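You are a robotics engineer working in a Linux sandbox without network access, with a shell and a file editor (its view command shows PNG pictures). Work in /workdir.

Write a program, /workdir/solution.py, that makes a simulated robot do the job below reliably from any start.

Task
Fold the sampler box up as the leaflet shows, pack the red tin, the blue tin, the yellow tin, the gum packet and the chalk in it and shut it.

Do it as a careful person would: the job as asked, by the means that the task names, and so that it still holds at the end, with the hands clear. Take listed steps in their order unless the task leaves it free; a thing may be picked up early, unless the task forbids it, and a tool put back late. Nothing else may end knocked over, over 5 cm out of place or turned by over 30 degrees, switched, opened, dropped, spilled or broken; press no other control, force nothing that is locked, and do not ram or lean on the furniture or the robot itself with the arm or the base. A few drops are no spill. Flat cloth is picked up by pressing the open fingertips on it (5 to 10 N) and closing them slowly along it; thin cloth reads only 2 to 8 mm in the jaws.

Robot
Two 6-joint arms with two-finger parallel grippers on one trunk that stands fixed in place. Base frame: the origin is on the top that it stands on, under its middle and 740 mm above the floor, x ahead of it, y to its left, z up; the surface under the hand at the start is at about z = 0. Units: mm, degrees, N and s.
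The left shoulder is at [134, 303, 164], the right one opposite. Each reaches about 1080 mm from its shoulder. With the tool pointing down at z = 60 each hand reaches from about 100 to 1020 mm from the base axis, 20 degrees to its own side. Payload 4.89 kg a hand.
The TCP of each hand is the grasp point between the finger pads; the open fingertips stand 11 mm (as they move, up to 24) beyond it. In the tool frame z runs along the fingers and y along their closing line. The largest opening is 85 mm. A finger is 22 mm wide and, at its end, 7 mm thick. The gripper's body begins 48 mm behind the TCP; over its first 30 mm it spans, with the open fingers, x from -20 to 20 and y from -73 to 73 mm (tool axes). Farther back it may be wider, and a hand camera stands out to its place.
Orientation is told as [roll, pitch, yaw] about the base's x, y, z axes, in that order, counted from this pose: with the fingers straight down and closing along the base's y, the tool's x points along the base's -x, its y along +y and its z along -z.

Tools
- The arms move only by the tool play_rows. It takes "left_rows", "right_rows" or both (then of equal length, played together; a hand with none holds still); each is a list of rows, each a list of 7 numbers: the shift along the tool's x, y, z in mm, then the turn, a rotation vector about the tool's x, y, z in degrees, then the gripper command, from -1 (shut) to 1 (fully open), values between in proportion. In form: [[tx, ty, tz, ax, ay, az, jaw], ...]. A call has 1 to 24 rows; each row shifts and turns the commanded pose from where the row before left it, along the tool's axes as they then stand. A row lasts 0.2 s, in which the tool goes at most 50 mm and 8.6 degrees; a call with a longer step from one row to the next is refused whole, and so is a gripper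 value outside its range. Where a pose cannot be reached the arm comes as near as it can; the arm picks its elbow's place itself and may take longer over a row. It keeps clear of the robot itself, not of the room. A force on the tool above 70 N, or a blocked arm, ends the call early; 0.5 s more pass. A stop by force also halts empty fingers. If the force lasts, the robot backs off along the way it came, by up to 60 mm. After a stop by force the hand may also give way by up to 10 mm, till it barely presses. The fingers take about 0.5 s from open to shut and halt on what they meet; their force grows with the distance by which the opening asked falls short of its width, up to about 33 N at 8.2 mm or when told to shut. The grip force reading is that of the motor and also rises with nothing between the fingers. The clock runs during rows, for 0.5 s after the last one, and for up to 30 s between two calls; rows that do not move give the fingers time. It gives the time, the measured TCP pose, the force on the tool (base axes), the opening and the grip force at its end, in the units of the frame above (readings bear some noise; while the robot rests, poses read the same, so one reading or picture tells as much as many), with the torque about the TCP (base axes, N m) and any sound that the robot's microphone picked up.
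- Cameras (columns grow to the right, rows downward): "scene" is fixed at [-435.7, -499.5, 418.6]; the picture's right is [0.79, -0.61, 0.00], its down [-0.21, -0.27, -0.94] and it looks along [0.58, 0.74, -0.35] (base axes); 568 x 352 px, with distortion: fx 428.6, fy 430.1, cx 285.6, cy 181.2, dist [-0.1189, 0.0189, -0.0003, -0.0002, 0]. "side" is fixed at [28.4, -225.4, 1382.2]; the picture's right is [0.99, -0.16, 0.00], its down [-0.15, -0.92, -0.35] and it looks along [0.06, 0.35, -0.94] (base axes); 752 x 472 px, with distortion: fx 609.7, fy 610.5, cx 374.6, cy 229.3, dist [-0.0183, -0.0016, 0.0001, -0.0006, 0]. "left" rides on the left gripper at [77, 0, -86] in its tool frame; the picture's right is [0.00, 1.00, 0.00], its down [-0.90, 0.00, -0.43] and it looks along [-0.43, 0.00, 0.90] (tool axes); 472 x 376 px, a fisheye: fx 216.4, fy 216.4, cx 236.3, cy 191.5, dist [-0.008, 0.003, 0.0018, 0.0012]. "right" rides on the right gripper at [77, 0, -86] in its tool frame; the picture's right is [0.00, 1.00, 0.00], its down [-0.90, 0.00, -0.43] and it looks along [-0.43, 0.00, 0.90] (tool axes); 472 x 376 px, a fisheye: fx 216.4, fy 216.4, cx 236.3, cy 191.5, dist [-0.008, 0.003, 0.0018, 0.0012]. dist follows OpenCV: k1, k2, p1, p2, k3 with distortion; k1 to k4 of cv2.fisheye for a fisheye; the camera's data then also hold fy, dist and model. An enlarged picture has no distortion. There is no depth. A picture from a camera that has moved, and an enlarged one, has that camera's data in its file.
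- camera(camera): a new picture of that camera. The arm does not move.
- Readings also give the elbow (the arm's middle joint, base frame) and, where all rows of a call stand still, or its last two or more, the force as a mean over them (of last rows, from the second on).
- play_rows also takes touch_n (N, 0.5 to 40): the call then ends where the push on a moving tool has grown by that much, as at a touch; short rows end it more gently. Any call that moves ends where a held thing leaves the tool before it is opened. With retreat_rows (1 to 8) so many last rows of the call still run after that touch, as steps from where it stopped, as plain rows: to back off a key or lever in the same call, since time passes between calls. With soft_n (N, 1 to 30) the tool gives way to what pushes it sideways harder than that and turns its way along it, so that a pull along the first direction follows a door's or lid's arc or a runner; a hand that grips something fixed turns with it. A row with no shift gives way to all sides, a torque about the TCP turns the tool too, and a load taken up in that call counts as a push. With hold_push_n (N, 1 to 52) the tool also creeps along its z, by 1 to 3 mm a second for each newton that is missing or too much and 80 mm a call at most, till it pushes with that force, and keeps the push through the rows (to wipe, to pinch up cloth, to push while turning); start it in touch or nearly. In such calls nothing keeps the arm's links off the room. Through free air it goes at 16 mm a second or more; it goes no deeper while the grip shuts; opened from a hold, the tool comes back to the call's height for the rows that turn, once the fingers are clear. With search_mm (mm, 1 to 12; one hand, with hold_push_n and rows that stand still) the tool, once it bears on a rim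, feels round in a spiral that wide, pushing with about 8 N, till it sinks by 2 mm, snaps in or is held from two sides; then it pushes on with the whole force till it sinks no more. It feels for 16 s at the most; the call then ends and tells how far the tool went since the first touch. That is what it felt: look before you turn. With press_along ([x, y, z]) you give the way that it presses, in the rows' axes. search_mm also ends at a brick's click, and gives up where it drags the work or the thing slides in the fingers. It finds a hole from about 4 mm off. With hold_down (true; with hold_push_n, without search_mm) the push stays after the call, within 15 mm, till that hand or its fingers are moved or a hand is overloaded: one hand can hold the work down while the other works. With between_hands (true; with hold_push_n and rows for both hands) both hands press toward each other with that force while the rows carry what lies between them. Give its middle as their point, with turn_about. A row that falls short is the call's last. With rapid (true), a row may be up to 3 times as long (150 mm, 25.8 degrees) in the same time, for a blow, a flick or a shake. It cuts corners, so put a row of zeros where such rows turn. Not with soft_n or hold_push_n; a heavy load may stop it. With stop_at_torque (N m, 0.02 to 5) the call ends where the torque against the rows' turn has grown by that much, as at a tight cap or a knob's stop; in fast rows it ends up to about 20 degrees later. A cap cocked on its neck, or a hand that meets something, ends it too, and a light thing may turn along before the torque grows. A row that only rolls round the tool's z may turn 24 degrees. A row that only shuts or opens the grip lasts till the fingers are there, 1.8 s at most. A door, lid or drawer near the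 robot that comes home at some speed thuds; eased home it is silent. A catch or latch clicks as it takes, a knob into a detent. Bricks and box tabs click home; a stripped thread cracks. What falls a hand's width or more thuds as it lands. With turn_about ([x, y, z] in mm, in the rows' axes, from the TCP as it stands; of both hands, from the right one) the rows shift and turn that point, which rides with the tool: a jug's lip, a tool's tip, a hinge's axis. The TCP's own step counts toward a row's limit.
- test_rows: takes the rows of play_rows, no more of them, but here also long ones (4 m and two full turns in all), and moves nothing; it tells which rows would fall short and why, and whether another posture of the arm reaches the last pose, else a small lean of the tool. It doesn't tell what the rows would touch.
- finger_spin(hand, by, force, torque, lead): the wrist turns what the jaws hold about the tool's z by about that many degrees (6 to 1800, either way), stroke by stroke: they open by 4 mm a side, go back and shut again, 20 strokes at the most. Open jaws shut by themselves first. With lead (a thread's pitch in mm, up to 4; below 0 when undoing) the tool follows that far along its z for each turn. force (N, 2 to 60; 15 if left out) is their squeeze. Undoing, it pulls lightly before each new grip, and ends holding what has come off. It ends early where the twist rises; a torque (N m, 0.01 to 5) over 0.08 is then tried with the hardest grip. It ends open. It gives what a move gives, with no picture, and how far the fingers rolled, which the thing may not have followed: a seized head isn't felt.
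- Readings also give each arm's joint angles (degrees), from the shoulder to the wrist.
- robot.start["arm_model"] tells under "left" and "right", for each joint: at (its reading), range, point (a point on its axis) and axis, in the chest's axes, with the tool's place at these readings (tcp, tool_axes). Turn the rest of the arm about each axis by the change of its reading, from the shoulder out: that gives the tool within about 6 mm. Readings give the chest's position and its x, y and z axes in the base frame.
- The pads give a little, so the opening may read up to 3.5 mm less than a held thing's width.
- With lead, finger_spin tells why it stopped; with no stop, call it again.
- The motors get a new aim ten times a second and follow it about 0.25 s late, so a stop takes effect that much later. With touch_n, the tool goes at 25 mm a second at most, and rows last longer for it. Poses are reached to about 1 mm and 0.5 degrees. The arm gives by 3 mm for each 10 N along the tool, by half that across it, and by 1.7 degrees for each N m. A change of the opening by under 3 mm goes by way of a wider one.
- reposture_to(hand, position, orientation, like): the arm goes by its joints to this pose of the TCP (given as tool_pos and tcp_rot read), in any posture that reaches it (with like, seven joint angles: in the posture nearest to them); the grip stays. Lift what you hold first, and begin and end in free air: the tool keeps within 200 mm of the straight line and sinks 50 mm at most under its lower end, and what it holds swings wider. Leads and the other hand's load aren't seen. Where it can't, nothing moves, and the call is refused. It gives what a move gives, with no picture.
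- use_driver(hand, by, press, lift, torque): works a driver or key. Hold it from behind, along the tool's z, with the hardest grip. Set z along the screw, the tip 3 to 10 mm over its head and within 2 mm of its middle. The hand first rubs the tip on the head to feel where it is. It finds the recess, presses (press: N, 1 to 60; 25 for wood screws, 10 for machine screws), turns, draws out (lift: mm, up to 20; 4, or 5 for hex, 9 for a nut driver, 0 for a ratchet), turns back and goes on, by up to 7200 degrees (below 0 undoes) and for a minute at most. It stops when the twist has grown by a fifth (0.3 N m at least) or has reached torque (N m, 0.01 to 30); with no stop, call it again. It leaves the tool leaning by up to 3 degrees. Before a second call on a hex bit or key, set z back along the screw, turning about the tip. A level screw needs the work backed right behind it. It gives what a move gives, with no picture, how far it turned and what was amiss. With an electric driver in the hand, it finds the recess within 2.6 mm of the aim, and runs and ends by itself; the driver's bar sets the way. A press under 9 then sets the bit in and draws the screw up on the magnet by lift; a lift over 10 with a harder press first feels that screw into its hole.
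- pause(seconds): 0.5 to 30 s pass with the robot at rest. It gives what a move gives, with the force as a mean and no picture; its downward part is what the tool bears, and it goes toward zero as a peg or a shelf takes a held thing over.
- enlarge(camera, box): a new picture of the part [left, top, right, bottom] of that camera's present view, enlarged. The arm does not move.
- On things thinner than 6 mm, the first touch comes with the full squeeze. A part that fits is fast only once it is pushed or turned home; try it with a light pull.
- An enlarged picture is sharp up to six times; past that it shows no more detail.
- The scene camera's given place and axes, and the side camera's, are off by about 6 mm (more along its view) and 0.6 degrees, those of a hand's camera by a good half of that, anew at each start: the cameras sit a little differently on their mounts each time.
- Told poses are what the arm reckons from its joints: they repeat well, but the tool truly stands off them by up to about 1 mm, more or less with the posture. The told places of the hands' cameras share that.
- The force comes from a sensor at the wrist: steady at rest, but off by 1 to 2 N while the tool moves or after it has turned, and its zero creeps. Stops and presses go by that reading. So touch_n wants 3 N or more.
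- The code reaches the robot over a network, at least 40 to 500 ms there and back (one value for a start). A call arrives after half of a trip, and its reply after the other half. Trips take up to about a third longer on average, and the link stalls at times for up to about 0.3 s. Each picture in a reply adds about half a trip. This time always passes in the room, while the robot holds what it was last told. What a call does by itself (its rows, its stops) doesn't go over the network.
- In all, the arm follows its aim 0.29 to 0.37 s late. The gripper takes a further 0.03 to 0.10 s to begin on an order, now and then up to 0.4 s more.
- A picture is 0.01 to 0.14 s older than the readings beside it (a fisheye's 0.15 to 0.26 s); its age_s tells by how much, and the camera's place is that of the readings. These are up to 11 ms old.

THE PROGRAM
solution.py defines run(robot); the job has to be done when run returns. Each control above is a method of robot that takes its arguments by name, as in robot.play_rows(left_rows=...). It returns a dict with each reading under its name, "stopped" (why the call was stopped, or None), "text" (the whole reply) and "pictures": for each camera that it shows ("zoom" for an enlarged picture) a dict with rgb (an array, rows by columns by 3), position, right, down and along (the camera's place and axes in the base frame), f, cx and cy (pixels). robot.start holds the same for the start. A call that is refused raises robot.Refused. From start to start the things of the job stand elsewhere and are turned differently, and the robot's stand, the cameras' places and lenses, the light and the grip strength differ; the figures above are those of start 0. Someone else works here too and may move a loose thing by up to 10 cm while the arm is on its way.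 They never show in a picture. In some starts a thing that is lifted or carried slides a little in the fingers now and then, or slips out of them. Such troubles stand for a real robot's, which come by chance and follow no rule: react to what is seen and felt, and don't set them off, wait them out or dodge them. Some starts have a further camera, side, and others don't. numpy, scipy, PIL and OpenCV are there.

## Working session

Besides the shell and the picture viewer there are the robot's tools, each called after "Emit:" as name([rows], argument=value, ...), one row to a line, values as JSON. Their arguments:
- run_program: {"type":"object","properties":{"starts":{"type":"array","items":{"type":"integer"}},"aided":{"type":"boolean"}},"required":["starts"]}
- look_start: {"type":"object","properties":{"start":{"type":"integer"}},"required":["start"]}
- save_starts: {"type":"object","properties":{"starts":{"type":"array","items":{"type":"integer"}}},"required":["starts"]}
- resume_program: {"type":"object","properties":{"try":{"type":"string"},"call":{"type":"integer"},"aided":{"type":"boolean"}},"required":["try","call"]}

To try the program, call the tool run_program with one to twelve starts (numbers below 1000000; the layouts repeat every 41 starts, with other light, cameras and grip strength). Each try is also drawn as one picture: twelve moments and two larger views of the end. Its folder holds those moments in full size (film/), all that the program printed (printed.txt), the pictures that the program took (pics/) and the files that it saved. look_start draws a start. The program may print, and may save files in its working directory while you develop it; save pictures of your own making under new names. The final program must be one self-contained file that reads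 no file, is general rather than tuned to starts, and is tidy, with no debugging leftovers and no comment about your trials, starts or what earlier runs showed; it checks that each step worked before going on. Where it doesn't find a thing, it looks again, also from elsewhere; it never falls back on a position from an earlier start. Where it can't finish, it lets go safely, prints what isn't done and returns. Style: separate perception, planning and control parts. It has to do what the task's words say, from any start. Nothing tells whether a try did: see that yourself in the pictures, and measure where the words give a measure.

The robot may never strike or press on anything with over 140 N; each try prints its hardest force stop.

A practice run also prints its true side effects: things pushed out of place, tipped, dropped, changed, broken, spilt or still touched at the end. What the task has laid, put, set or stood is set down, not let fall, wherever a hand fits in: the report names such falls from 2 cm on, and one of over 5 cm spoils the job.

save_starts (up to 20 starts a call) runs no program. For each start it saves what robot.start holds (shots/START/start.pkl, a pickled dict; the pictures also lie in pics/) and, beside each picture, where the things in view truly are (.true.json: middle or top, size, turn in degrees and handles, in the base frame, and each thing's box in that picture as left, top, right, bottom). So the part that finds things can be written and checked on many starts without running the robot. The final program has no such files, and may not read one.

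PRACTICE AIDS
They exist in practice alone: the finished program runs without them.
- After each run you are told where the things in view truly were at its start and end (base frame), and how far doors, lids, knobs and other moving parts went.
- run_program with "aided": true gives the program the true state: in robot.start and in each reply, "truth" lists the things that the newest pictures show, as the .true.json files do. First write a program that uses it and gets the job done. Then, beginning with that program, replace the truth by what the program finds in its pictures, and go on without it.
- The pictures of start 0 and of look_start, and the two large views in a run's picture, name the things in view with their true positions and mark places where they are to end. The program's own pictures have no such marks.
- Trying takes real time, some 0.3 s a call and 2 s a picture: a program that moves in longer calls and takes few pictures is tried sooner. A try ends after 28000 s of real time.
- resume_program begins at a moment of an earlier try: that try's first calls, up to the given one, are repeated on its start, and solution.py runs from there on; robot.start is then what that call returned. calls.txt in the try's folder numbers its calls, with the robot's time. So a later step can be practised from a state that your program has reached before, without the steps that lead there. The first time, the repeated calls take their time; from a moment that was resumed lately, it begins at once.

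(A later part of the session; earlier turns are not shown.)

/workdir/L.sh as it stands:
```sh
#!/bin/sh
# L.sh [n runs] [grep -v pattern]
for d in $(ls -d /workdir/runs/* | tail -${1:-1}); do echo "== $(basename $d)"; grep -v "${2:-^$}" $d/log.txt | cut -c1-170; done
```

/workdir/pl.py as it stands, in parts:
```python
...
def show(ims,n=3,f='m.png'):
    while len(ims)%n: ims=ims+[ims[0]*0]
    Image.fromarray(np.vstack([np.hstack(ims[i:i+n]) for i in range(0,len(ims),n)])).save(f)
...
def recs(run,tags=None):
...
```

Emit:
run_program(starts=[67,77,82,84,87,89,91,94,99,104], aided=true)

```text
start 67: the program ran to its end; ended at 1428 s after 777 calls; force stops 0; side effects: none; picture: runs/061_start67/film.png
truly, at the start (base frame, mm): sampler box middle [57.0, 201.0, 2.0], turned 153.0 degrees; tin middle [333.0, 570.0, 18.0], turned -107.0 degrees; sampler box inside top [56.0, 199.0, 3.0], turned 153.0 degrees; tin middle [330.0, 500.0, 18.0], turned -92.0 degrees; tin middle [327.0, 430.0, 18.0], turned -77.0 degrees; gum packet middle [324.0, 353.0, 18.0], turned -92.0 degrees; chalk middle [321.0, 270.0, 18.0], turned -92.0 degrees; leaflet middle [520.0, 229.0, 133.0], turned -98.0 degrees; painting t-shirt middle [88.0, 674.0, 38.0], its own corners (two of the hem, then the upper outer ends) [[80.0, 754.0, 6.0], [91.0, 682.0, 5.0], [-10.0, 625.0, 5.0], [164.0, 729.0, 5.0]], the middle of its top edge [64.0, 586.0, 12.0], 20% lying open; basket middle [79.0, 678.0, 35.0], turned 180.0 degrees; tube socket middle [359.0, -230.0, 21.0], turned -90.0 degrees; yoke middle [284.0, -222.0, 16.0], turned -90.0 degrees; empty paint tube middle [189.0, -198.0, 45.0], turned -90.0 degrees; sampler box left side middle [151.0, 153.0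, 2.0], turned to -0.0 degrees (shut 90.0, open 0.0); sampler box left back ear middle [104.0, 59.0, 2.0], turned to 0.0 degrees (shut 90.0, open 0.0); sampler box left front ear middle [199.0, 249.0, 2.0], turned to -0.0 degrees (shut 90.0, open 0.0)
truly, at the end (base frame, mm): sampler box middle [105.0, 209.0, 2.0], turned 171.0 degrees; tin middle [50.0, 181.0, 12.0], turned -58.0 degrees; sampler box inside top [105.0, 208.0, 3.0], turned 171.0 degrees; tin middle [98.0, 176.0, 12.0], turned -44.0 degrees; tin middle [144.0, 168.0, 12.0], turned 4.0 degrees; gum packet middle [71.0, 238.0, 12.0], turned -9.0 degrees; chalk middle [141.0, 227.0, 12.0], turned -9.0 degrees; sampler box lid middle [104.0, 205.0, 46.0], turned to 91.8 degrees (shut 90.0, open 0.0); sampler box left lid wing middle [181.0, 195.0, 28.0], turned to 87.7 degrees (shut 90.0, open 0.0); sampler box left side middle [186.0, 197.0, 26.0], turned to 89.4 degrees (shut 90.0, open 0.0); sampler box left back ear middle [147.0, 124.0, 26.0], turned to 90.0 degrees (shut 90.0, open 0.0); sampler box wall top middle [117.0, 287.0, 50.0], turned to 90.7 degrees (shut 90.0, open 0.0); sampler box back wall middle [92.0, 129.0, 26.0], turned to 90.5 degrees (shut 90.0, open 0.0); sampler box left front ear middle [169.0, 279.0, 26.0], turned to 89.6 degrees (shut 90.0, open 0.0); sampler box lid flap middle [115.0, 277.0, 24.0], turned to 97.9 degrees (shut 90.0, open 0.0); sampler box inner wall middle [116.0, 283.0, 26.0], turned to 88.4 degrees (shut 90.0, open 0.0)
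truly, parts that move: sampler box left side turns from 90 (shut) to 0 (open) degrees: -0 at the start, -0 to 140.6 on the way, 89.4 at the end; sampler box left back ear turns from 90 (shut) to 0 (open) degrees: 0 at the start, -12.5 to 143.5 on the way, 90 at the end; sampler box left front ear turns from 90 (shut) to 0 (open) degrees: -0 at the start, -12.6 to 146.9 on the way, 89.6 at the end; sampler box wall top turns from 90 (shut) to 0 (open) degrees: -0 at the start, -0 to 97.2 on the way, 90.7 at the end; sampler box front wall turns from 90 (shut) to 0 (open) degrees: -0 at the start, -0 to 90.7 on the way, 89.4 at the end; sampler box inner wall turns from 90 (shut) to 0 (open) degrees: 0 at the start, 0 to 109.3 on the way, 88.4 at the end; sampler box right back ear turns from 90 (shut) to 0 (open) degrees: 0 at the start, -17.3 to 144.5 on the way, 86.8 at the end; sampler box right side turns from 90 (shut) to 0 (open) degrees: 0 at the start, 0 to 142.4 on the way, 89.4 at the end

start 77: the program ran to its end; ended at 1182 s after 694 calls; force stops 0; side effects: none; picture: runs/061_start77/film.png
truly, at the start (base frame, mm): sampler box middle [53.0, 226.0, 2.0], turned -161.0 degrees; tin middle [279.0, 191.0, 18.0], turned 68.0 degrees; sampler box inside top [54.0, 224.0, 3.0], turned -161.0 degrees; tin middle [287.0, 261.0, 18.0], turned 83.0 degrees; tin middle [295.0, 330.0, 18.0], turned 98.0 degrees; gum packet middle [304.0, 407.0, 18.0], turned 83.0 degrees; chalk middle [314.0, 489.0, 18.0], turned 83.0 degrees; leaflet middle [524.0, 234.0, 133.0], turned -85.0 degrees; painting t-shirt middle [88.0, 674.0, 38.0], its own corners (two of the hem, then the upper outer ends) [[80.0, 754.0, 6.0], [91.0, 682.0,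 5.0], [-10.0, 625.0, 5.0], [164.0, 729.0, 5.0]], the middle of its top edge [64.0, 586.0, 12.0], 20% lying open; basket middle [79.0, 678.0, 35.0], turned 180.0 degrees; sampler box left lid wing middle [213.0, 60.0, 2.0], turned to 0.0 degrees (shut 90.0, open 0.0); tube socket middle [359.0, -230.0, 21.0], turned -90.0 degrees; sampler box left back ear middle [188.0, 162.0, 2.0], turned to 0.0 degrees (shut 90.0, open 0.0); yoke middle [284.0, -222.0, 16.0], turned -90.0 degrees; order board middle [297.0, 340.0, 7.0], turned 83.0 degrees; sampler box lid flap middle [154.0, -59.0, 2.0], turned to 0.0 degrees (shut 90.0, open 0.0)
truly, at the end (base frame, mm): sampler box middle [24.0, 186.0, 2.0], turned 85.0 degrees; tin middle [235.0, 200.0, 18.0], turned 66.0 degrees; sampler box inside top [22.0, 186.0, 3.0], turned 85.0 degrees; tin middle [244.0, 270.0, 18.0], turned 81.0 degrees; tin middle [253.0, 340.0, 18.0], turned 98.0 degrees; gum packet middle [266.0, 416.0, 18.0], turned 82.0 degrees; chalk middle [279.0, 498.0, 18.0], turned 81.0 degrees; sampler box right back ear middle [-53.0, 251.0, 29.0], turned to 82.8 degrees (shut 90.0, open 0.0); sampler box left front ear middle [99.0, 123.0, 30.0], turned to 85.4 degrees (shut 90.0, open 0.0); sampler box right front ear middle [109.0, 236.0, 30.0], turned to 83.8 degrees (shut 90.0, open 0.0); sampler box inner wall middle [183.0, 173.0, 2.0], turned to 0.1 degrees (shut 90.0, open 0.0); sampler box left back ear middle [-62.0, 133.0, 30.0], turned to 83.2 degrees (shut 90.0, open 0.0); sampler box wall top middle [156.0, 175.0, 2.0], turned to 0.0 degrees (shut 90.0, open 0.0); sampler box front wall middle [129.0, 177.0, 2.0], turned to 0.2 degrees (shut 90.0, open 0.0); sampler box back wall middle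 [-82.0, 194.0, 2.0], turned to 0.1 degrees (shut 90.0, open 0.0); sampler box lid middle [-182.0, 202.0, -1.0], turned to -1.7 degrees (shut 90.0, open 0.0)
truly, parts that move: sampler box left lid wing turns from 90 (shut) to 0 (open) degrees: 0 at the start, 0 to 0.1 on the way, 0.1 at the end; sampler box left back ear turns from 90 (shut) to 0 (open) degrees: 0 at the start, -12.3 to 143.4 on the way, 83.2 at the end; sampler box lid flap turns from 90 (shut) to 0 (open) degrees: 0 at the start, 0 to 0 on the way, 0 at the end; sampler box back wall turns from 90 (shut) to 0 (open) degrees: -0 at the start, -0.6 to 0.4 on the way, 0.1 at the end; sampler box left side turns from 90 (shut) to 0 (open) degrees: 0 at the start, -0.1 to 140.4 on the way, 80.1 at the end; sampler box lid turns from 90 (shut) to 0 (open) degrees: 0 at the start, -1.7 to 0.1 on the way, -1.7 at the end; sampler box right back ear turns from 90 (shut) to 0 (open) degrees: 0 at the start, -18.2 to 142.7 on the way, 82.8 at the end; sampler box right front ear turns from 90 (shut) to 0 (open) degrees: -0 at the start, -18.2 to 144.4 on the way, 83.8 at the end

start 82: the program ran to its end; ended at 1293 s after 757 calls; force stops 0; side effects: none; picture: runs/061_start82/film.png
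truly, at the start (base frame, mm): sampler box middle [72.0, 183.0, 2.0], turned 174.0 degrees; tin middle [316.0, 402.0, 18.0], turned -114.0 degrees; sampler box inside top [71.0, 182.0, 3.0], turned 174.0 degrees; tin middle [306.0, 333.0, 18.0], turned -99.0 degrees; tin middle [295.0, 264.0, 18.0], turned -84.0 degrees; gum packet middle [284.0, 188.0, 18.0], turned -99.0 degrees; chalk middle [271.0, 105.0, 18.0], turned -99.0 degrees; leaflet middle [520.0, 219.0, 133.0], turned -99.0 degrees; tube socket middle [359.0, -230.0, 21.0], turned -90.0 degrees; order board middle [294.0, 254.0, 7.0], turned -99.0 degrees; yoke middle [284.0, -222.0, 16.0], turned -90.0 degrees; sampler box left back ear middle [165.0, 67.0, 2.0], turned to 0.0 degrees (shut 90.0, open 0.0); sampler box left side middle [177.0, 172.0, 2.0], turned to 0.0 degrees (shut 90.0, open 0.0); sampler box left lid wing middle [144.0, -35.0, 2.0], turned to 0.0 degrees (shut 90.0, open 0.0); empty paint tube middle [189.0, -198.0, 45.0], turned -90.0 degrees
truly, at the end (base frame, mm): sampler box middle [106.0, 212.0, 2.0], turned 172.0 degrees; tin middle [52.0, 184.0, 12.0], turned -32.0 degrees; sampler box inside top [106.0, 210.0, 3.0], turned 172.0 degrees; tin middle [101.0, 178.0, 12.0], turned -16.0 degrees; tin middle [148.0, 171.0, 12.0], turned -1.0 degrees; gum packet middle [75.0, 240.0, 12.0], turned -8.0 degrees; chalk middle [144.0, 231.0, 12.0], turned -8.0 degrees; sampler box lid middle [106.0, 207.0, 46.0], turned to 91.8 degrees (shut 90.0, open 0.0); sampler box left lid wing middle [183.0, 199.0, 28.0], turned to 87.7 degrees (shut 90.0, open 0.0); sampler box left side middle [187.0, 201.0, 26.0], turned to 89.4 degrees (shut 90.0, open 0.0); sampler box left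 back ear middle [150.0, 127.0, 26.0], turned to 90.0 degrees (shut 90.0, open 0.0); sampler box wall top middle [117.0, 290.0, 50.0], turned to 90.3 degrees (shut 90.0, open 0.0); sampler box back wall middle [95.0, 131.0, 26.0], turned to 90.5 degrees (shut 90.0, open 0.0); sampler box left front ear middle [169.0, 282.0, 26.0], turned to 89.6 degrees (shut 90.0, open 0.0); sampler box lid flap middle [116.0, 280.0, 24.0], turned to 96.1 degrees (shut 90.0, open 0.0); sampler box inner wall middle [117.0, 286.0, 26.0], turned to 88.8 degrees (shut 90.0, open 0.0)
truly, parts that move: sampler box left back ear turns from 90 (shut) to 0 (open) degrees: 0 at the start, -11.5 to 143.2 on the way, 90 at the end; sampler box left side turns from 90 (shut) to 0 (open) degrees: 0 at the start, 0 to 140 on the way, 89.4 at the end; sampler box left lid wing turns from 90 (shut) to 0 (open) degrees: 0 at the start, 0 to 96.6 on the way, 87.7 at the end; sampler box right side turns from 90 (shut) to 0 (open) degrees: 0 at the start, 0 to 142.4 on the way, 89.4 at the end; sampler box right back ear turns from 90 (shut) to 0 (open) degrees: 0 at the start, -17.5 to 146.2 on the way, 87 at the end; sampler box right front ear turns from 90 (shut) to 0 (open) degrees: -0 at the start, -17.5 to 145.1 on the way, 89.6 at the end; sampler box back wall turns from 90 (shut) to 0 (open) degrees: -0 at the start, -1.1 to 90.5 on the way, 90.5 at the end; sampler box right lid wing turns from 90 (shut) to 0 (open) degrees: 0 at the start, 0 to 99.3 on the way, 87.2 at the end

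start 84: the program ran to its end; ended at 1345 s after 789 calls; force stops 0; side effects: none; picture: runs/061_start84/film.png
truly, at the start (base frame, mm): sampler box middle [71.0, 277.0, 2.0], turned 179.0 degrees; tin middle [324.0, 94.0, 18.0], turned 82.0 degrees; sampler box inside top [71.0, 276.0, 3.0], turned 179.0 degrees; tin middle [316.0, 163.0, 18.0], turned 97.0 degrees; tin middle [308.0, 233.0, 18.0], turned 112.0 degrees; gum packet middle [299.0, 309.0, 18.0], turned 97.0 degrees; chalk middle [290.0, 392.0, 18.0], turned 97.0 degrees; leaflet middle [516.0, 181.0, 133.0], turned -97.0 degrees; order board middle [307.0, 243.0, 7.0], turned 97.0 degrees; sampler box left lid wing middle [162.0, 66.0, 2.0], turned to 0.0 degrees (shut 90.0, open 0.0); sampler box left back ear middle [174.0, 170.0, 2.0], turned to 0.0 degrees (shut 90.0, open 0.0); tube socket middle [359.0, -230.0, 21.0], turned -90.0 degrees; yoke middle [284.0, -222.0, 16.0], turned -90.0 degrees; empty paint tube middle [189.0, -198.0, 45.0], turned -90.0 degrees; sampler box left side middle [177.0, 275.0, 2.0], turned to 0.0 degrees (shut 90.0, open 0.0); sampler box left front ear middle [179.0, 382.0, 2.0], turned to -0.0 degrees (shut 90.0, open 0.0)
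truly, at the end (base frame, mm): sampler box middle [105.0, 209.0, 2.0], turned 171.0 degrees; tin middle [149.0, 169.0, 12.0], turned 163.0 degrees; sampler box inside top [105.0, 207.0, 3.0], turned 171.0 degrees; tin middle [100.0, 176.0, 12.0], turned 179.0 degrees; tin middle [50.0, 184.0, 12.0], turned -167.0 degrees; gum packet middle [144.0, 229.0, 12.0], turned 171.0 degrees; chalk middle [74.0, 238.0, 12.0], turned 171.0 degrees; sampler box lid middle [105.0, 204.0, 46.0], turned to 91.8 degrees (shut 90.0, open 0.0); sampler box left lid wing middle [182.0, 195.0, 28.0], turned to 87.7 degrees (shut 90.0, open 0.0); sampler box left side middle [186.0, 196.0, 26.0], turned to 89.4 degrees (shut 90.0, open 0.0); sampler box left back ear middle [148.0, 123.0, 26.0], turned to 90.0 degrees (shut 90.0, open 0.0); sampler box wall top middle [117.0, 286.0, 50.0], turned to 90.4 degrees (shut 90.0, open 0.0); sampler box back wall middle [93.0, 128.0, 26.0], turned to 90.5 degrees (shut 90.0, open 0.0); sampler box left front ear middle [169.0, 278.0, 26.0], turned to 89.6 degrees (shut 90.0, open 0.0); sampler box lid flap middle [116.0, 277.0, 24.0], turned to 96.9 degrees (shut 90.0, open 0.0); sampler box inner wall middle [117.0, 283.0, 26.0], turned to 88.7 degrees (shut 90.0, open 0.0)
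truly, parts that move: sampler box left lid wing turns from 90 (shut) to 0 (open) degrees: 0 at the start, 0 to 96.9 on the way, 87.7 at the end; sampler box left back ear turns from 90 (shut) to 0 (open) degrees: 0 at the start, -11.2 to 143.2 on the way, 90 at the end; sampler box left side turns from 90 (shut) to 0 (open) degrees: 0 at the start, 0 to 139.9 on the way, 89.4 at the end; sampler box left front ear turns from 90 (shut) to 0 (open) degrees: -0 at the start, -11.2 to 146.2 on the way, 89.6 at the end; sampler box right side turns from 90 (shut) to 0 (open) degrees: 0 at the start, 0 to 141.7 on the way, 89.4 at the end; sampler box right back ear turns from 90 (shut) to 0 (open) degrees: 0 at the start, -14.8 to 144.6 on the way, 87 at the end; sampler box right front ear turns from 90 (shut) to 0 (open) degrees: -0 at the start, -14.9 to 144.9 on the way, 89.6 at the end; sampler box right lid wing turns from 90 (shut) to 0 (open) degrees: 0 at the start, 0 to 96.8 on the way, 87.2 at the end

start 87: the program ran to its end; ended at 1682 s after 768 calls; force stops 0; side effects: none; picture: runs/061_start87/film.png
truly, at the start (base frame, mm): sampler box middle [97.0, 185.0, 2.0], turned -174.0 degrees; tin middle [305.0, 247.0, 18.0], turned -103.0 degrees; sampler box inside top [97.0, 183.0, 3.0], turned -174.0 degrees; tin middle [307.0, 177.0, 18.0], turned -88.0 degrees; tin middle [310.0, 107.0, 18.0], turned -73.0 degrees; gum packet middle [312.0, 30.0, 18.0], turned -88.0 degrees; chalk middle [315.0, -53.0, 18.0], turned -88.0 degrees; leaflet middle [548.0, 224.0, 133.0], turned -91.0 degrees; order board middle [310.0, 97.0, 7.0], turned -88.0 degrees; sampler box left back ear middle [212.0, 91.0, 2.0], turned to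 0.0 degrees (shut 90.0, open 0.0); sampler box left lid wing middle [213.0, -14.0, 2.0], turned to 0.0 degrees (shut 90.0, open 0.0); sampler box left side middle [202.0, 196.0, 2.0], turned to 0.0 degrees (shut 90.0, open 0.0); tube socket middle [359.0, -230.0, 21.0], turned -90.0 degrees; painting t-shirt middle [88.0, 674.0, 38.0], its own corners (two of the hem, then the upper outer ends) [[80.0, 754.0, 6.0], [91.0, 682.0, 5.0], [-10.0, 625.0, 5.0], [164.0, 729.0, 5.0]], the middle of its top edge [64.0, 586.0, 12.0], 20% lying open; yoke middle [284.0, -222.0, 16.0], turned -90.0 degrees; basket middle [79.0, 678.0, 35.0], turned 180.0 degrees
truly, at the end (base frame, mm): sampler box middle [105.0, 210.0, 2.0], turned 172.0 degrees; tin middle [49.0, 182.0, 12.0], turned -20.0 degrees; sampler box inside top [105.0, 208.0, 3.0], turned 172.0 degrees; tin middle [100.0, 175.0, 12.0], turned -5.0 degrees; tin middle [148.0, 170.0, 12.0], turned 9.0 degrees; gum packet middle [73.0, 237.0, 12.0], turned -7.0 degrees; chalk middle [142.0, 229.0, 12.0], turned -8.0 degrees; sampler box lid middle [105.0, 205.0, 46.0], turned to 92.2 degrees (shut 90.0, open 0.0); sampler box left lid wing middle [182.0, 197.0, 27.0], turned to 87.8 degrees (shut 90.0, open 0.0); sampler box left side middle [186.0, 199.0, 26.0], turned to 89.5 degrees (shut 90.0, open 0.0); sampler box left back ear middle [149.0, 125.0, 26.0], turned to 90.0 degrees (shut 90.0, open 0.0); sampler box wall top middle [116.0, 288.0, 50.0], turned to 91.1 degrees (shut 90.0, open 0.0); sampler box back wall middle [94.0, 129.0, 26.0], turned to 90.5 degrees (shut 90.0, open 0.0); sampler box left front ear middle [168.0, 280.0, 26.0], turned to 89.6 degrees (shut 90.0, open 0.0); sampler box lid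 flap middle [114.0, 277.0, 23.0], turned to 98.6 degrees (shut 90.0, open 0.0); sampler box inner wall middle [115.0, 284.0, 26.0], turned to 88.0 degrees (shut 90.0, open 0.0)
truly, parts that move: sampler box left back ear turns from 90 (shut) to 0 (open) degrees: 0 at the start, -11.5 to 145.6 on the way, 90 at the end; sampler box left lid wing turns from 90 (shut) to 0 (open) degrees: 0 at the start, 0 to 95.9 on the way, 87.8 at the end; sampler box left side turns from 90 (shut) to 0 (open) degrees: 0 at the start, 0 to 140.1 on the way, 89.5 at the end; sampler box right side turns from 90 (shut) to 0 (open) degrees: 0 at the start, -0.1 to 143.7 on the way, 89.5 at the end; sampler box right front ear turns from 90 (shut) to 0 (open) degrees: -0 at the start, -21 to 143.1 on the way, 89.6 at the end; sampler box right back ear turns from 90 (shut) to 0 (open) degrees: 0 at the start, -21 to 144.5 on the way, 86.8 at the end; sampler box front wall turns from 90 (shut) to 0 (open) degrees: -0 at the start, -0 to 90 on the way, 89.4 at the end; sampler box wall top turns from 90 (shut) to 0 (open) degrees: -0 at the start, -0 to 97.3 on the way, 91.1 at the end

start 89: the program ran to its end; ended at 1543 s after 782 calls; force stops 0; side effects: none; picture: runs/061_start89/film.png
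truly, at the start (base frame, mm): sampler box middle [146.0, 199.0, 2.0], turned 174.0 degrees; tin middle [359.0, 404.0, 18.0], turned -110.0 degrees; sampler box inside top [146.0, 197.0, 3.0], turned 174.0 degrees; tin middle [354.0, 334.0, 18.0], turned -95.0 degrees; tin middle [348.0, 264.0, 18.0], turned -80.0 degrees; gum packet middle [342.0, 187.0, 18.0], turned -95.0 degrees; chalk middle [335.0, 105.0, 18.0], turned -95.0 degrees; leaflet middle [601.0, 241.0, 133.0], turned -97.0 degrees; sampler box left back ear middle [240.0, 83.0, 2.0], turned to 0.0 degrees (shut 90.0, open 0.0); order board middle [347.0, 254.0, 7.0], turned -95.0 degrees; sampler box left side middle [251.0, 188.0, 2.0], turned to 0.0 degrees (shut 90.0, open 0.0); sampler box left lid wing middle [219.0, -19.0, 2.0], turned to 0.0 degrees (shut 90.0, open 0.0); tube socket middle [409.0, -230.0, 21.0], turned -90.0 degrees; yoke middle [334.0, -222.0, 16.0], turned -90.0 degrees; painting t-shirt middle [138.0, 674.0, 38.0], its own corners (two of the hem, then the upper outer ends) [[130.0, 754.0, 6.0], [141.0, 682.0, 5.0], [40.0, 625.0, 5.0], [214.0, 729.0, 5.0]], the middle of its top edge [114.0, 586.0, 12.0], 20% lying open; empty paint tube middle [239.0, -198.0, 45.0], turned -90.0 degrees
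truly, at the end (base frame, mm): sampler box middle [106.0, 210.0, 2.0], turned 171.0 degrees; tin middle [50.0, 186.0, 12.0], turned -29.0 degrees; sampler box inside top [106.0, 208.0, 3.0], turned 171.0 degrees; tin middle [97.0, 179.0, 12.0], turned -14.0 degrees; tin middle [142.0, 171.0, 12.0], turned 1.0 degrees; gum packet middle [75.0, 242.0, 12.0], turned -9.0 degrees; chalk middle [145.0, 231.0, 12.0], turned -9.0 degrees; sampler box lid middle [105.0, 205.0, 47.0], turned to 91.6 degrees (shut 90.0, open 0.0); sampler box left lid wing middle [182.0, 195.0, 28.0], turned to 87.7 degrees (shut 90.0, open 0.0); sampler box left side middle [187.0, 196.0, 26.0], turned to 89.4 degrees (shut 90.0, open 0.0); sampler box left back ear middle [147.0, 124.0, 26.0], turned to 90.0 degrees (shut 90.0, open 0.0); sampler box wall top middle [119.0, 287.0, 50.0], turned to 90.1 degrees (shut 90.0, open 0.0); sampler box back wall middle [93.0, 129.0, 26.0], turned to 90.5 degrees (shut 90.0, open 0.0); sampler box left front ear middle [170.0, 279.0, 26.0], turned to 89.6 degrees (shut 90.0, open 0.0); sampler box lid flap middle [117.0, 277.0, 25.0], turned to 98.0 degrees (shut 90.0, open 0.0); sampler box inner wall middle [118.0, 283.0, 26.0], turned to 89.1 degrees (shut 90.0, open 0.0)
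truly, parts that move: sampler box left back ear turns from 90 (shut) to 0 (open) degrees: 0 at the start, -13.7 to 144.4 on the way, 90 at the end; sampler box left side turns from 90 (shut) to 0 (open) degrees: 0 at the start, 0 to 141.1 on the way, 89.4 at the end; sampler box left lid wing turns from 90 (shut) to 0 (open) degrees: 0 at the start, 0 to 102.4 on the way, 87.7 at the end; sampler box right back ear turns from 90 (shut) to 0 (open) degrees: 0 at the start, -14.5 to 142.8 on the way, 86.8 at the end; sampler box right side turns from 90 (shut) to 0 (open) degrees: 0 at the start, 0 to 141.5 on the way, 89.3 at the end; sampler box back wall turns from 90 (shut) to 0 (open) degrees: -0 at the start, -1.3 to 90.5 on the way, 90.5 at the end; sampler box right lid wing turns from 90 (shut) to 0 (open) degrees: 0 at the start, 0 to 92.3 on the way, 87.1 at the end; sampler box lid turns from 90 (shut) to 0 (open) degrees: 0 at the start, -1.3 to 91.6 on the way, 91.6 at the end

start 91: the program ran to its end; ended at 1302 s after 764 calls; force stops 0; side effects: none; picture: runs/061_start91/film.png
truly, at the start (base frame, mm): sampler box middle [89.0, 221.0, 2.0], turned -178.0 degrees; tin middle [277.0, 387.0, 18.0], turned -100.0 degrees; sampler box inside top [89.0, 219.0, 3.0], turned -178.0 degrees; tin middle [283.0, 317.0, 18.0], turned -85.0 degrees; tin middle [289.0, 247.0, 18.0], turned -70.0 degrees; gum packet middle [296.0, 171.0, 18.0], turned -85.0 degrees; chalk middle [304.0, 88.0, 18.0], turned -85.0 degrees; leaflet middle [513.0, 253.0, 133.0], turned -80.0 degrees; painting t-shirt middle [88.0, 674.0, 38.0], its own corners (two of the hem, then the upper outer ends) [[80.0, 754.0, 6.0], [91.0, 682.0, 5.0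], [-10.0, 625.0, 5.0], [164.0, 729.0, 5.0]], the middle of its top edge [64.0, 586.0, 12.0], 20% lying open; order board middle [290.0, 237.0, 7.0], turned -85.0 degrees; basket middle [79.0, 678.0, 35.0], turned 180.0 degrees; sampler box left back ear middle [199.0, 120.0, 2.0], turned to 0.0 degrees (shut 90.0, open 0.0); sampler box left lid wing middle [194.0, 16.0, 2.0], turned to 0.0 degrees (shut 90.0, open 0.0); tube socket middle [359.0, -230.0, 21.0], turned -90.0 degrees; sampler box left side middle [195.0, 226.0, 2.0], turned to 0.0 degrees (shut 90.0, open 0.0); yoke middle [284.0, -222.0, 16.0], turned -90.0 degrees
truly, at the end (base frame, mm): sampler box middle [108.0, 210.0, 2.0], turned 172.0 degrees; sampler box inside top [108.0, 208.0, 3.0], turned 172.0 degrees; tin middle [101.0, 177.0, 12.0], turned -3.0 degrees; tin middle [148.0, 171.0, 12.0], turned 13.0 degrees; gum packet middle [76.0, 240.0, 12.0], turned -8.0 degrees; chalk middle [147.0, 229.0, 12.0], turned -7.0 degrees; sampler box lid middle [107.0, 206.0, 46.0], turned to 92.1 degrees (shut 90.0, open 0.0); sampler box left lid wing middle [185.0, 197.0, 27.0], turned to 87.7 degrees (shut 90.0, open 0.0); sampler box left side middle [189.0, 198.0, 26.0], turned to 89.5 degrees (shut 90.0, open 0.0); sampler box left back ear middle [151.0, 125.0, 26.0], turned to 90.0 degrees (shut 90.0, open 0.0); sampler box wall top middle [119.0, 288.0, 50.0], turned to 90.9 degrees (shut 90.0, open 0.0); sampler box back wall middle [96.0, 130.0, 26.0], turned to 90.5 degrees (shut 90.0, open 0.0); sampler box left front ear middle [171.0, 280.0, 26.0], turned to 89.6 degrees (shut 90.0, open 0.0); sampler box lid flap middle [118.0, 278.0, 23.0], turned to 97.7 degrees (shut 90.0, open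 0.0); sampler box inner wall middle [119.0, 284.0, 26.0], turned to 88.3 degrees (shut 90.0, open 0.0); sampler box front wall middle [120.0, 291.0, 26.0], turned to 89.4 degrees (shut 90.0, open 0.0)
truly, parts that move: sampler box left back ear turns from 90 (shut) to 0 (open) degrees: 0 at the start, -8.7 to 142.1 on the way, 90 at the end; sampler box left lid wing turns from 90 (shut) to 0 (open) degrees: 0 at the start, 0 to 94.7 on the way, 87.7 at the end; sampler box left side turns from 90 (shut) to 0 (open) degrees: 0 at the start, 0 to 138.7 on the way, 89.5 at the end; sampler box back wall turns from 90 (shut) to 0 (open) degrees: -0 at the start, -0.7 to 90.5 on the way, 90.5 at the end; sampler box lid turns from 90 (shut) to 0 (open) degrees: 0 at the start, -1.3 to 92.1 on the way, 92.1 at the end; sampler box right back ear turns from 90 (shut) to 0 (open) degrees: 0 at the start, -17.9 to 143.3 on the way, 86.9 at the end; sampler box right lid wing turns from 90 (shut) to 0 (open) degrees: 0 at the start, 0 to 95.5 on the way, 87.3 at the end; sampler box right side turns from 90 (shut) to 0 (open) degrees: 0 at the start, 0 to 142.6 on the way, 89.5 at the end

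start 94: the program ran to its end; ended at 1443 s after 780 calls; force stops 0; side effects: none; picture: runs/061_start94/film.png
truly, at the start (base frame, mm): sampler box middle [96.0, 249.0, 2.0], turned -180.0 degrees; tin middle [275.0, 51.0, 18.0], turned 74.0 degrees; sampler box inside top [96.0, 248.0, 3.0], turned -180.0 degrees; tin middle [276.0, 121.0, 18.0], turned 89.0 degrees; tin middle [278.0, 191.0, 18.0], turned 104.0 degrees; gum packet middle [279.0, 268.0, 18.0], turned 89.0 degrees; chalk middle [281.0, 351.0, 18.0], turned 89.0 degrees; leaflet middle [491.0, 274.0, 133.0], turned -87.0 degrees; sampler box left lid wing middle [193.0, 41.0, 2.0], turned to 0.0 degrees (shut 90.0, open 0.0); order board middle [278.0, 201.0, 7.0], turned 89.0 degrees; sampler box left back ear middle [202.0, 145.0, 2.0], turned to 0.0 degrees (shut 90.0, open 0.0); tube socket middle [359.0, -230.0, 21.0], turned -90.0 degrees; yoke middle [284.0, -222.0, 16.0], turned -90.0 degrees; empty paint tube middle [189.0, -198.0, 45.0], turned -90.0 degrees; painting t-shirt middle [88.0, 674.0, 38.0], its own corners (two of the hem, then the upper outer ends) [[80.0, 754.0, 6.0], [91.0, 682.0, 5.0], [-10.0, 625.0, 5.0], [164.0, 729.0, 5.0]], the middle of its top edge [64.0, 586.0, 12.0], 20% lying open; sampler box left side middle [202.0, 250.0, 2.0], turned to 0.0 degrees (shut 90.0, open 0.0)
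truly, at the end (base frame, mm): sampler box middle [105.0, 211.0, 2.0], turned 171.0 degrees; tin middle [149.0, 169.0, 12.0], turned 156.0 degrees; sampler box inside top [104.0, 209.0, 3.0], turned 171.0 degrees; tin middle [100.0, 175.0, 12.0], turned 171.0 degrees; tin middle [51.0, 182.0, 12.0], turned -175.0 degrees; gum packet middle [144.0, 228.0, 12.0], turned 171.0 degrees; chalk middle [75.0, 237.0, 12.0], turned 171.0 degrees; sampler box lid middle [104.0, 206.0, 46.0], turned to 92.2 degrees (shut 90.0, open 0.0); sampler box left lid wing middle [181.0, 197.0, 27.0], turned to 87.8 degrees (shut 90.0, open 0.0); sampler box left side middle [185.0, 199.0, 26.0], turned to 89.5 degrees (shut 90.0, open 0.0); sampler box left back ear middle [147.0, 125.0, 26.0], turned to 90.0 degrees (shut 90.0, open 0.0); sampler box wall top middle [116.0, 288.0, 50.0], turned to 90.5 degrees (shut 90.0, open 0.0); sampler box back wall middle [92.0, 130.0, 26.0], turned to 90.5 degrees (shut 90.0, open 0.0); sampler box left front ear middle [168.0, 281.0, 26.0], turned to 89.6 degrees (shut 90.0, open 0.0); sampler box lid flap middle [115.0, 278.0, 23.0], turned to 98.6 degrees (shut 90.0, open 0.0); sampler box inner wall middle [116.0, 285.0, 26.0], turned to 88.6 degrees (shut 90.0, open 0.0)
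truly, parts that move: sampler box left lid wing turns from 90 (shut) to 0 (open) degrees: 0 at the start, 0 to 96.4 on the way, 87.8 at the end; sampler box left back ear turns from 90 (shut) to 0 (open) degrees: 0 at the start, -13.4 to 143.9 on the way, 90 at the end; sampler box left side turns from 90 (shut) to 0 (open) degrees: 0 at the start, 0 to 141 on the way, 89.5 at the end; sampler box lid turns from 90 (shut) to 0 (open) degrees: 0 at the start, -1.5 to 92.2 on the way, 92.2 at the end; sampler box right back ear turns from 90 (shut) to 0 (open) degrees: 0 at the start, -18.6 to 146.2 on the way, 87 at the end; sampler box right lid wing turns from 90 (shut) to 0 (open) degrees: 0 at the start, 0 to 95.9 on the way, 87.2 at the end; sampler box back wall turns from 90 (shut) to 0 (open) degrees: -0 at the start, -0.4 to 90.5 on the way, 90.5 at the end; sampler box right side turns from 90 (shut) to 0 (open) degrees: 0 at the start, 0 to 142.8 on the way, 89.4 at the end

start 99: the program ran to its end; ended at 1260 s after 765 calls; force stops 0; side effects: none; picture: runs/061_start99/film.png
truly, at the start (base frame, mm): sampler box middle [74.0, 202.0, 2.0], turned 171.0 degrees; tin middle [319.0, 384.0, 18.0], turned -116.0 degrees; sampler box inside top [74.0, 200.0, 3.0], turned 171.0 degrees; tin middle [305.0, 315.0, 18.0], turned -101.0 degrees; tin middle [292.0, 247.0, 18.0], turned -86.0 degrees; gum packet middle [277.0, 171.0, 18.0], turned -101.0 degrees; chalk middle [261.0, 90.0, 18.0], turned -101.0 degrees; leaflet middle [520.0, 249.0, 133.0], turned -79.0 degrees; order board middle [290.0, 237.0, 7.0], turned -101.0 degrees; sampler box left side middle [179.0, 185.0, 2.0], turned to 0.0 degrees (shut 90.0,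 open 0.0); sampler box left back ear middle [161.0, 81.0, 2.0], turned to 0.0 degrees (shut 90.0, open 0.0); tube socket middle [359.0, -230.0, 21.0], turned -90.0 degrees; sampler box left front ear middle [196.0, 291.0, 2.0], turned to -0.0 degrees (shut 90.0, open 0.0); sampler box left lid wing middle [134.0, -20.0, 2.0], turned to 0.0 degrees (shut 90.0, open 0.0); yoke middle [284.0, -222.0, 16.0], turned -90.0 degrees
truly, at the end (base frame, mm): sampler box middle [108.0, 210.0, 2.0], turned 172.0 degrees; tin middle [54.0, 182.0, 12.0], turned -34.0 degrees; sampler box inside top [107.0, 209.0, 3.0], turned 172.0 degrees; tin middle [101.0, 177.0, 12.0], turned -18.0 degrees; tin middle [148.0, 170.0, 12.0], turned -4.0 degrees; gum packet middle [75.0, 239.0, 12.0], turned -7.0 degrees; chalk middle [146.0, 229.0, 12.0], turned -8.0 degrees; sampler box lid middle [107.0, 206.0, 46.0], turned to 91.9 degrees (shut 90.0, open 0.0); sampler box left lid wing middle [184.0, 198.0, 28.0], turned to 87.7 degrees (shut 90.0, open 0.0); sampler box left side middle [189.0, 200.0, 26.0], turned to 89.4 degrees (shut 90.0, open 0.0); sampler box left back ear middle [152.0, 126.0, 26.0], turned to 90.0 degrees (shut 90.0, open 0.0); sampler box wall top middle [118.0, 288.0, 50.0], turned to 90.9 degrees (shut 90.0, open 0.0); sampler box back wall middle [97.0, 130.0, 26.0], turned to 90.5 degrees (shut 90.0, open 0.0); sampler box left front ear middle [170.0, 281.0, 26.0], turned to 89.6 degrees (shut 90.0, open 0.0); sampler box lid flap middle [117.0, 278.0, 24.0], turned to 98.0 degrees (shut 90.0, open 0.0); sampler box inner wall middle [117.0, 284.0, 26.0], turned to 88.2 degrees (shut 90.0, open 0.0)
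truly, parts that move: sampler box left side turns from 90 (shut) to 0 (open) degrees: 0 at the start, 0 to 141.3 on the way, 89.4 at the end; sampler box left back ear turns from 90 (shut) to 0 (open) degrees: 0 at the start, -14.1 to 145.4 on the way, 90 at the end; sampler box left front ear turns from 90 (shut) to 0 (open) degrees: -0 at the start, -14.1 to 145.7 on the way, 89.6 at the end; sampler box left lid wing turns from 90 (shut) to 0 (open) degrees: 0 at the start, 0 to 95.7 on the way, 87.7 at the end; sampler box right back ear turns from 90 (shut) to 0 (open) degrees: 0 at the start, -16.1 to 144.8 on the way, 87.1 at the end; sampler box right side turns from 90 (shut) to 0 (open) degrees: 0 at the start, 0 to 141.9 on the way, 89.4 at the end; sampler box back wall turns from 90 (shut) to 0 (open) degrees: -0 at the start, -0.8 to 90.5 on the way, 90.5 at the end; sampler box right lid wing turns from 90 (shut) to 0 (open) degrees: 0 at the start, 0 to 97.8 on the way, 87.2 at the end

start 104: the program ran to its end; ended at 1348 s after 766 calls; force stops 0; side effects: none; picture: runs/061_start104/film.png
truly, at the start (base frame, mm): sampler box middle [53.0, 263.0, 2.0], turned 167.0 degrees; tin middle [320.0, 382.0, 18.0], turned -107.0 degrees; sampler box inside top [53.0, 261.0, 3.0], turned 167.0 degrees; tin middle [317.0, 312.0, 18.0], turned -92.0 degrees; tin middle [314.0, 243.0, 18.0], turned -77.0 degrees; gum packet middle [311.0, 166.0, 18.0], turned -92.0 degrees; chalk middle [308.0, 83.0, 18.0], turned -92.0 degrees; leaflet middle [533.0, 239.0, 133.0], turned -87.0 degrees; order board middle [314.0, 233.0, 7.0], turned -92.0 degrees; sampler box left front ear middle [180.0, 344.0, 2.0], turned to -0.0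 degrees (shut 90.0, open 0.0); sampler box inner wall middle [89.0, 419.0, 2.0], turned to 0.0 degrees (shut 90.0, open 0.0); sampler box left side middle [156.0, 239.0, 2.0], turned to 0.0 degrees (shut 90.0, open 0.0); sampler box wall top middle [83.0, 393.0, 2.0], turned to -0.0 degrees (shut 90.0, open 0.0); sampler box front wall middle [77.0, 366.0, 2.0], turned to -0.0 degrees (shut 90.0, open 0.0); tube socket middle [359.0, -230.0, 21.0], turned -90.0 degrees
truly, at the end (base frame, mm): sampler box middle [106.0, 212.0, 2.0], turned 172.0 degrees; tin middle [50.0, 188.0, 12.0], turned -26.0 degrees; sampler box inside top [105.0, 211.0, 3.0], turned 172.0 degrees; tin middle [98.0, 180.0, 12.0], turned -10.0 degrees; tin middle [147.0, 173.0, 12.0], turned 4.0 degrees; gum packet middle [75.0, 244.0, 12.0], turned -8.0 degrees; chalk middle [144.0, 234.0, 12.0], turned -8.0 degrees; sampler box lid middle [105.0, 208.0, 47.0], turned to 91.8 degrees (shut 90.0, open 0.0); sampler box left lid wing middle [182.0, 199.0, 28.0], turned to 87.7 degrees (shut 90.0, open 0.0); sampler box left side middle [186.0, 200.0, 26.0], turned to 89.4 degrees (shut 90.0, open 0.0); sampler box left back ear middle [148.0, 127.0, 26.0], turned to 90.0 degrees (shut 90.0, open 0.0); sampler box wall top middle [117.0, 290.0, 49.0], turned to 91.4 degrees (shut 90.0, open 0.0); sampler box back wall middle [94.0, 132.0, 26.0], turned to 90.5 degrees (shut 90.0, open 0.0); sampler box left front ear middle [169.0, 282.0, 26.0], turned to 89.6 degrees (shut 90.0, open 0.0); sampler box lid flap middle [116.0, 280.0, 24.0], turned to 97.4 degrees (shut 90.0, open 0.0); sampler box inner wall middle [116.0, 286.0, 26.0], turned to 87.7 degrees (shut 90.0, open 0.0)
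truly, parts that move: sampler box left front ear turns from 90 (shut) to 0 (open) degrees: -0 at the start, -13.8 to 144.9 on the way, 89.6 at the end; sampler box inner wall turns from 90 (shut) to 0 (open) degrees: 0 at the start, 0 to 107.6 on the way, 87.7 at the end; sampler box left side turns from 90 (shut) to 0 (open) degrees: 0 at the start, 0 to 141.2 on the way, 89.4 at the end; sampler box wall top turns from 90 (shut) to 0 (open) degrees: -0 at the start, -0 to 97.1 on the way, 91.4 at the end; sampler box front wall turns from 90 (shut) to 0 (open) degrees: -0 at the start, -0 to 90 on the way, 89.4 at the end; sampler box right back ear turns from 90 (shut) to 0 (open) degrees: 0 at the start, -14 to 146.9 on the way, 87 at the end; sampler box right side turns from 90 (shut) to 0 (open) degrees: 0 at the start, 0 to 141.3 on the way, 89.4 at the end; sampler box right lid wing turns from 90 (shut) to 0 (open) degrees: 0 at the start, 0 to 96.9 on the way, 87.2 at the end
```

```bash
cd /workdir; ./L.sh 10 ' S \[\|STEP\|room\|BLANK\|click\|END\|folded\|SHORT\| q ' | cut -c1-120
```

```text
== 061_start104
358    bide 19N 13s
367    bide 27N 13s
376    bide 15N 13s
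385    bide 13N 13s
== 061_start67
314    bide 15N 8s
323    bide 21N 13s
325    bide 14N 2s
332    bide 14N 10s
== 061_start77
346   !! stopped in row 3 (right hand): the force on the tool changed by as muc None [1.2 0.1 2.3]
346 PRINT Trying again: a move was stopped: stopped in row 3 (right hand): the force on the tool changed by as much as w
383    press r 15 went 15.0 F [11.5  6.7 11.7] False
383 PRINT Trying again: the panel's edge was not felt
423    bide 30N 13s
432    bide 32N 13s
441    bide 30N 13s
450    bide 30N 13s
459    bide 31N 13s
468    bide 31N 13s
477    bide 31N 13s
486    bide 30N 13s
495    bide 30N 13s
504    bide 30N 13s
513    bide 29N 13s
522    bide 26N 13s
531    bide 26N 13s
531 PRINT Trying again: the front wall is not pinched flat
574    bide 29N 13s
583    bide 31N 13s
592    bide 29N 13s
601    bide 29N 13s
610    bide 29N 13s
619    bide 29N 13s
628    bide 30N 13s
637    bide 29N 13s
646    bide 30N 13s
655    bide 29N 13s
664    bide 28N 13s
673    bide 26N 13s
682    bide 26N 13s
682 PRINT Trying again: the front wall is not pinched flat
692 PRINT Gave up: it has not worked in several tries. Not done: lock the front wall; crease the lid; pack the red tin; 
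== 061_start82
346    bide 16N 13s
355    bide 20N 13s
358    bide 16N 3s
361    bide 13N 3s
== 061_start84
358    bide 13N 3s
367    bide 17N 12s
369    bide 13N 2s
370    bide 11N 0s
652 PRINT Trying again: the gum packet has been moved
== 061_start87
351    bide 18N 16s
360    bide 20N 16s
369    bide 16N 16s
== 061_start89
150   GLANCE says moved 3
150 PRINT Trying again: the box has been moved
374    bide 15N 15s
383    bide 24N 15s
387    bide 16N 6s
388    bide 10N 0s
== 061_start91
343    bide 17N 13s
352    bide 24N 13s
360    bide 17N 11s
366    bide 13N 8s
== 061_start94
370    bide 17N 14s
379    bide 21N 14s
381    bide 16N 2s
382    bide 11N 0s
707   thing yellow tin [ 70.7 264.4   3. ]  err [-0.3  6.4  0.   0. ]
== 061_start99
42   thing chalk [265.2  89.    9. ]  err [ 4.2 -1.   0.  -7.4]
345    bide 17N 12s
354    bide 21N 12s
362    bide 14N 11s
364    bide 13N 2s
```

```bash
cd /workdir && grep -v 'bide\|SHORT\| q ' runs/061_start77/log.txt | cut -c1-130 | head -40; export OMP_NUM_THREADS=1; cat > t.py <<'E'
exec(open('pl.py').read())
ims=[]
for r in list(recs((61,77),['survey']))[:6]:
    v=r['V']()[1]; im=np.uint8(np.clip(v.rgb,0,255)).copy(); cv2.putText(im,str(r['n']),(5,20),0,.7,(255,255,0),2); ims.append(im)
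show(ims,3)
E
python3 t.py
```

```text
0 STEP find the blank t=0
39 BLANK [ 53.5 225.7  19.5]  | err [-0.2 -0.4  0.1]  edge -98.0 [-0.1  1.6  0.2  0.4 -0.  -0.2] [ 2.2 -4.1  2.6  0.1 -0.3 -0.1]
39 STEP find the things t=62
45 STEP fold up the sides and their ears t=76
69 S [ 43.3 155.9  17.7]  | err [-0.1  0.2  0.3]  2s
92 S [ 44.6 142.9  17.7]  | err [0.  0.1 0.2]  1s
132 S [ 44.2 141.6  17.5] s+=82 | err [-0.4  0.1  0.2]  2s
152 S [ 11.  179.7  -7.8]  | err [ 0.4 -0.1  0.3]  1s
189 S [ 11.9 180.   -7.3] e-+=-6 s-=83 e--=-6 | err [-0.2 -0.2  0.2] s-:-5 e-+:6 e--:6 2s
207 S [ 26.  187.3 -95.8]  | err [-0.1 -0.3  0. ] e-+:6 e--:6 1s
236 S [ 25.7 187.  -95.8] e++=86 | err [ 0.  -0.6  0.1] e-+:6 e--:6 3s
266 S [ 25.7 186.6 -95.7] e-+=84 | err [-0.3 -0.5  0.1] e--:6 3s
295 S [ 26.  187.1 -95.7] e--=83 | err [-0.3 -0.1 -0. ]  3s
326 S [ 26.  187.  -95.8] e+-=84 | err [-0.4  0.1  0.1]  4s
326 STEP lock the front wall t=573
346   !! stopped in row 3 (right hand): the force on the tool changed by as muc None [1.2 0.1 2.3]
346 PRINT Trying again: a move was stopped: stopped in row 3 (right hand): the force on the tool changed by as much as was asked; 
355 S [ 25.2 186.7 -95.6]  | err [ 0.1 -0.4 -0. ]  5s
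383    press r 15 went 15.0 F [11.5  6.7 11.7] False
383 PRINT Trying again: the panel's edge was not felt
392 S [ 25.  186.2 -95.6]  | err [-0.3 -0.3  0.1]  4s
531 PRINT Trying again: the front wall is not pinched flat
541 S [ 24.8 186.4 -95.1]  | err [-0.1 -0.2  0.1]  5s
682 PRINT Trying again: the front wall is not pinched flat
692 S [ 23.8 185.7 -94.6]  | err [-0.3 -0.2  0. ] e--:3 4s
692 PRINT Gave up: it has not worked in several tries. Not done: lock the front wall; crease the lid; pack the red tin; pack the b
694 END t=1182 real 1384
```

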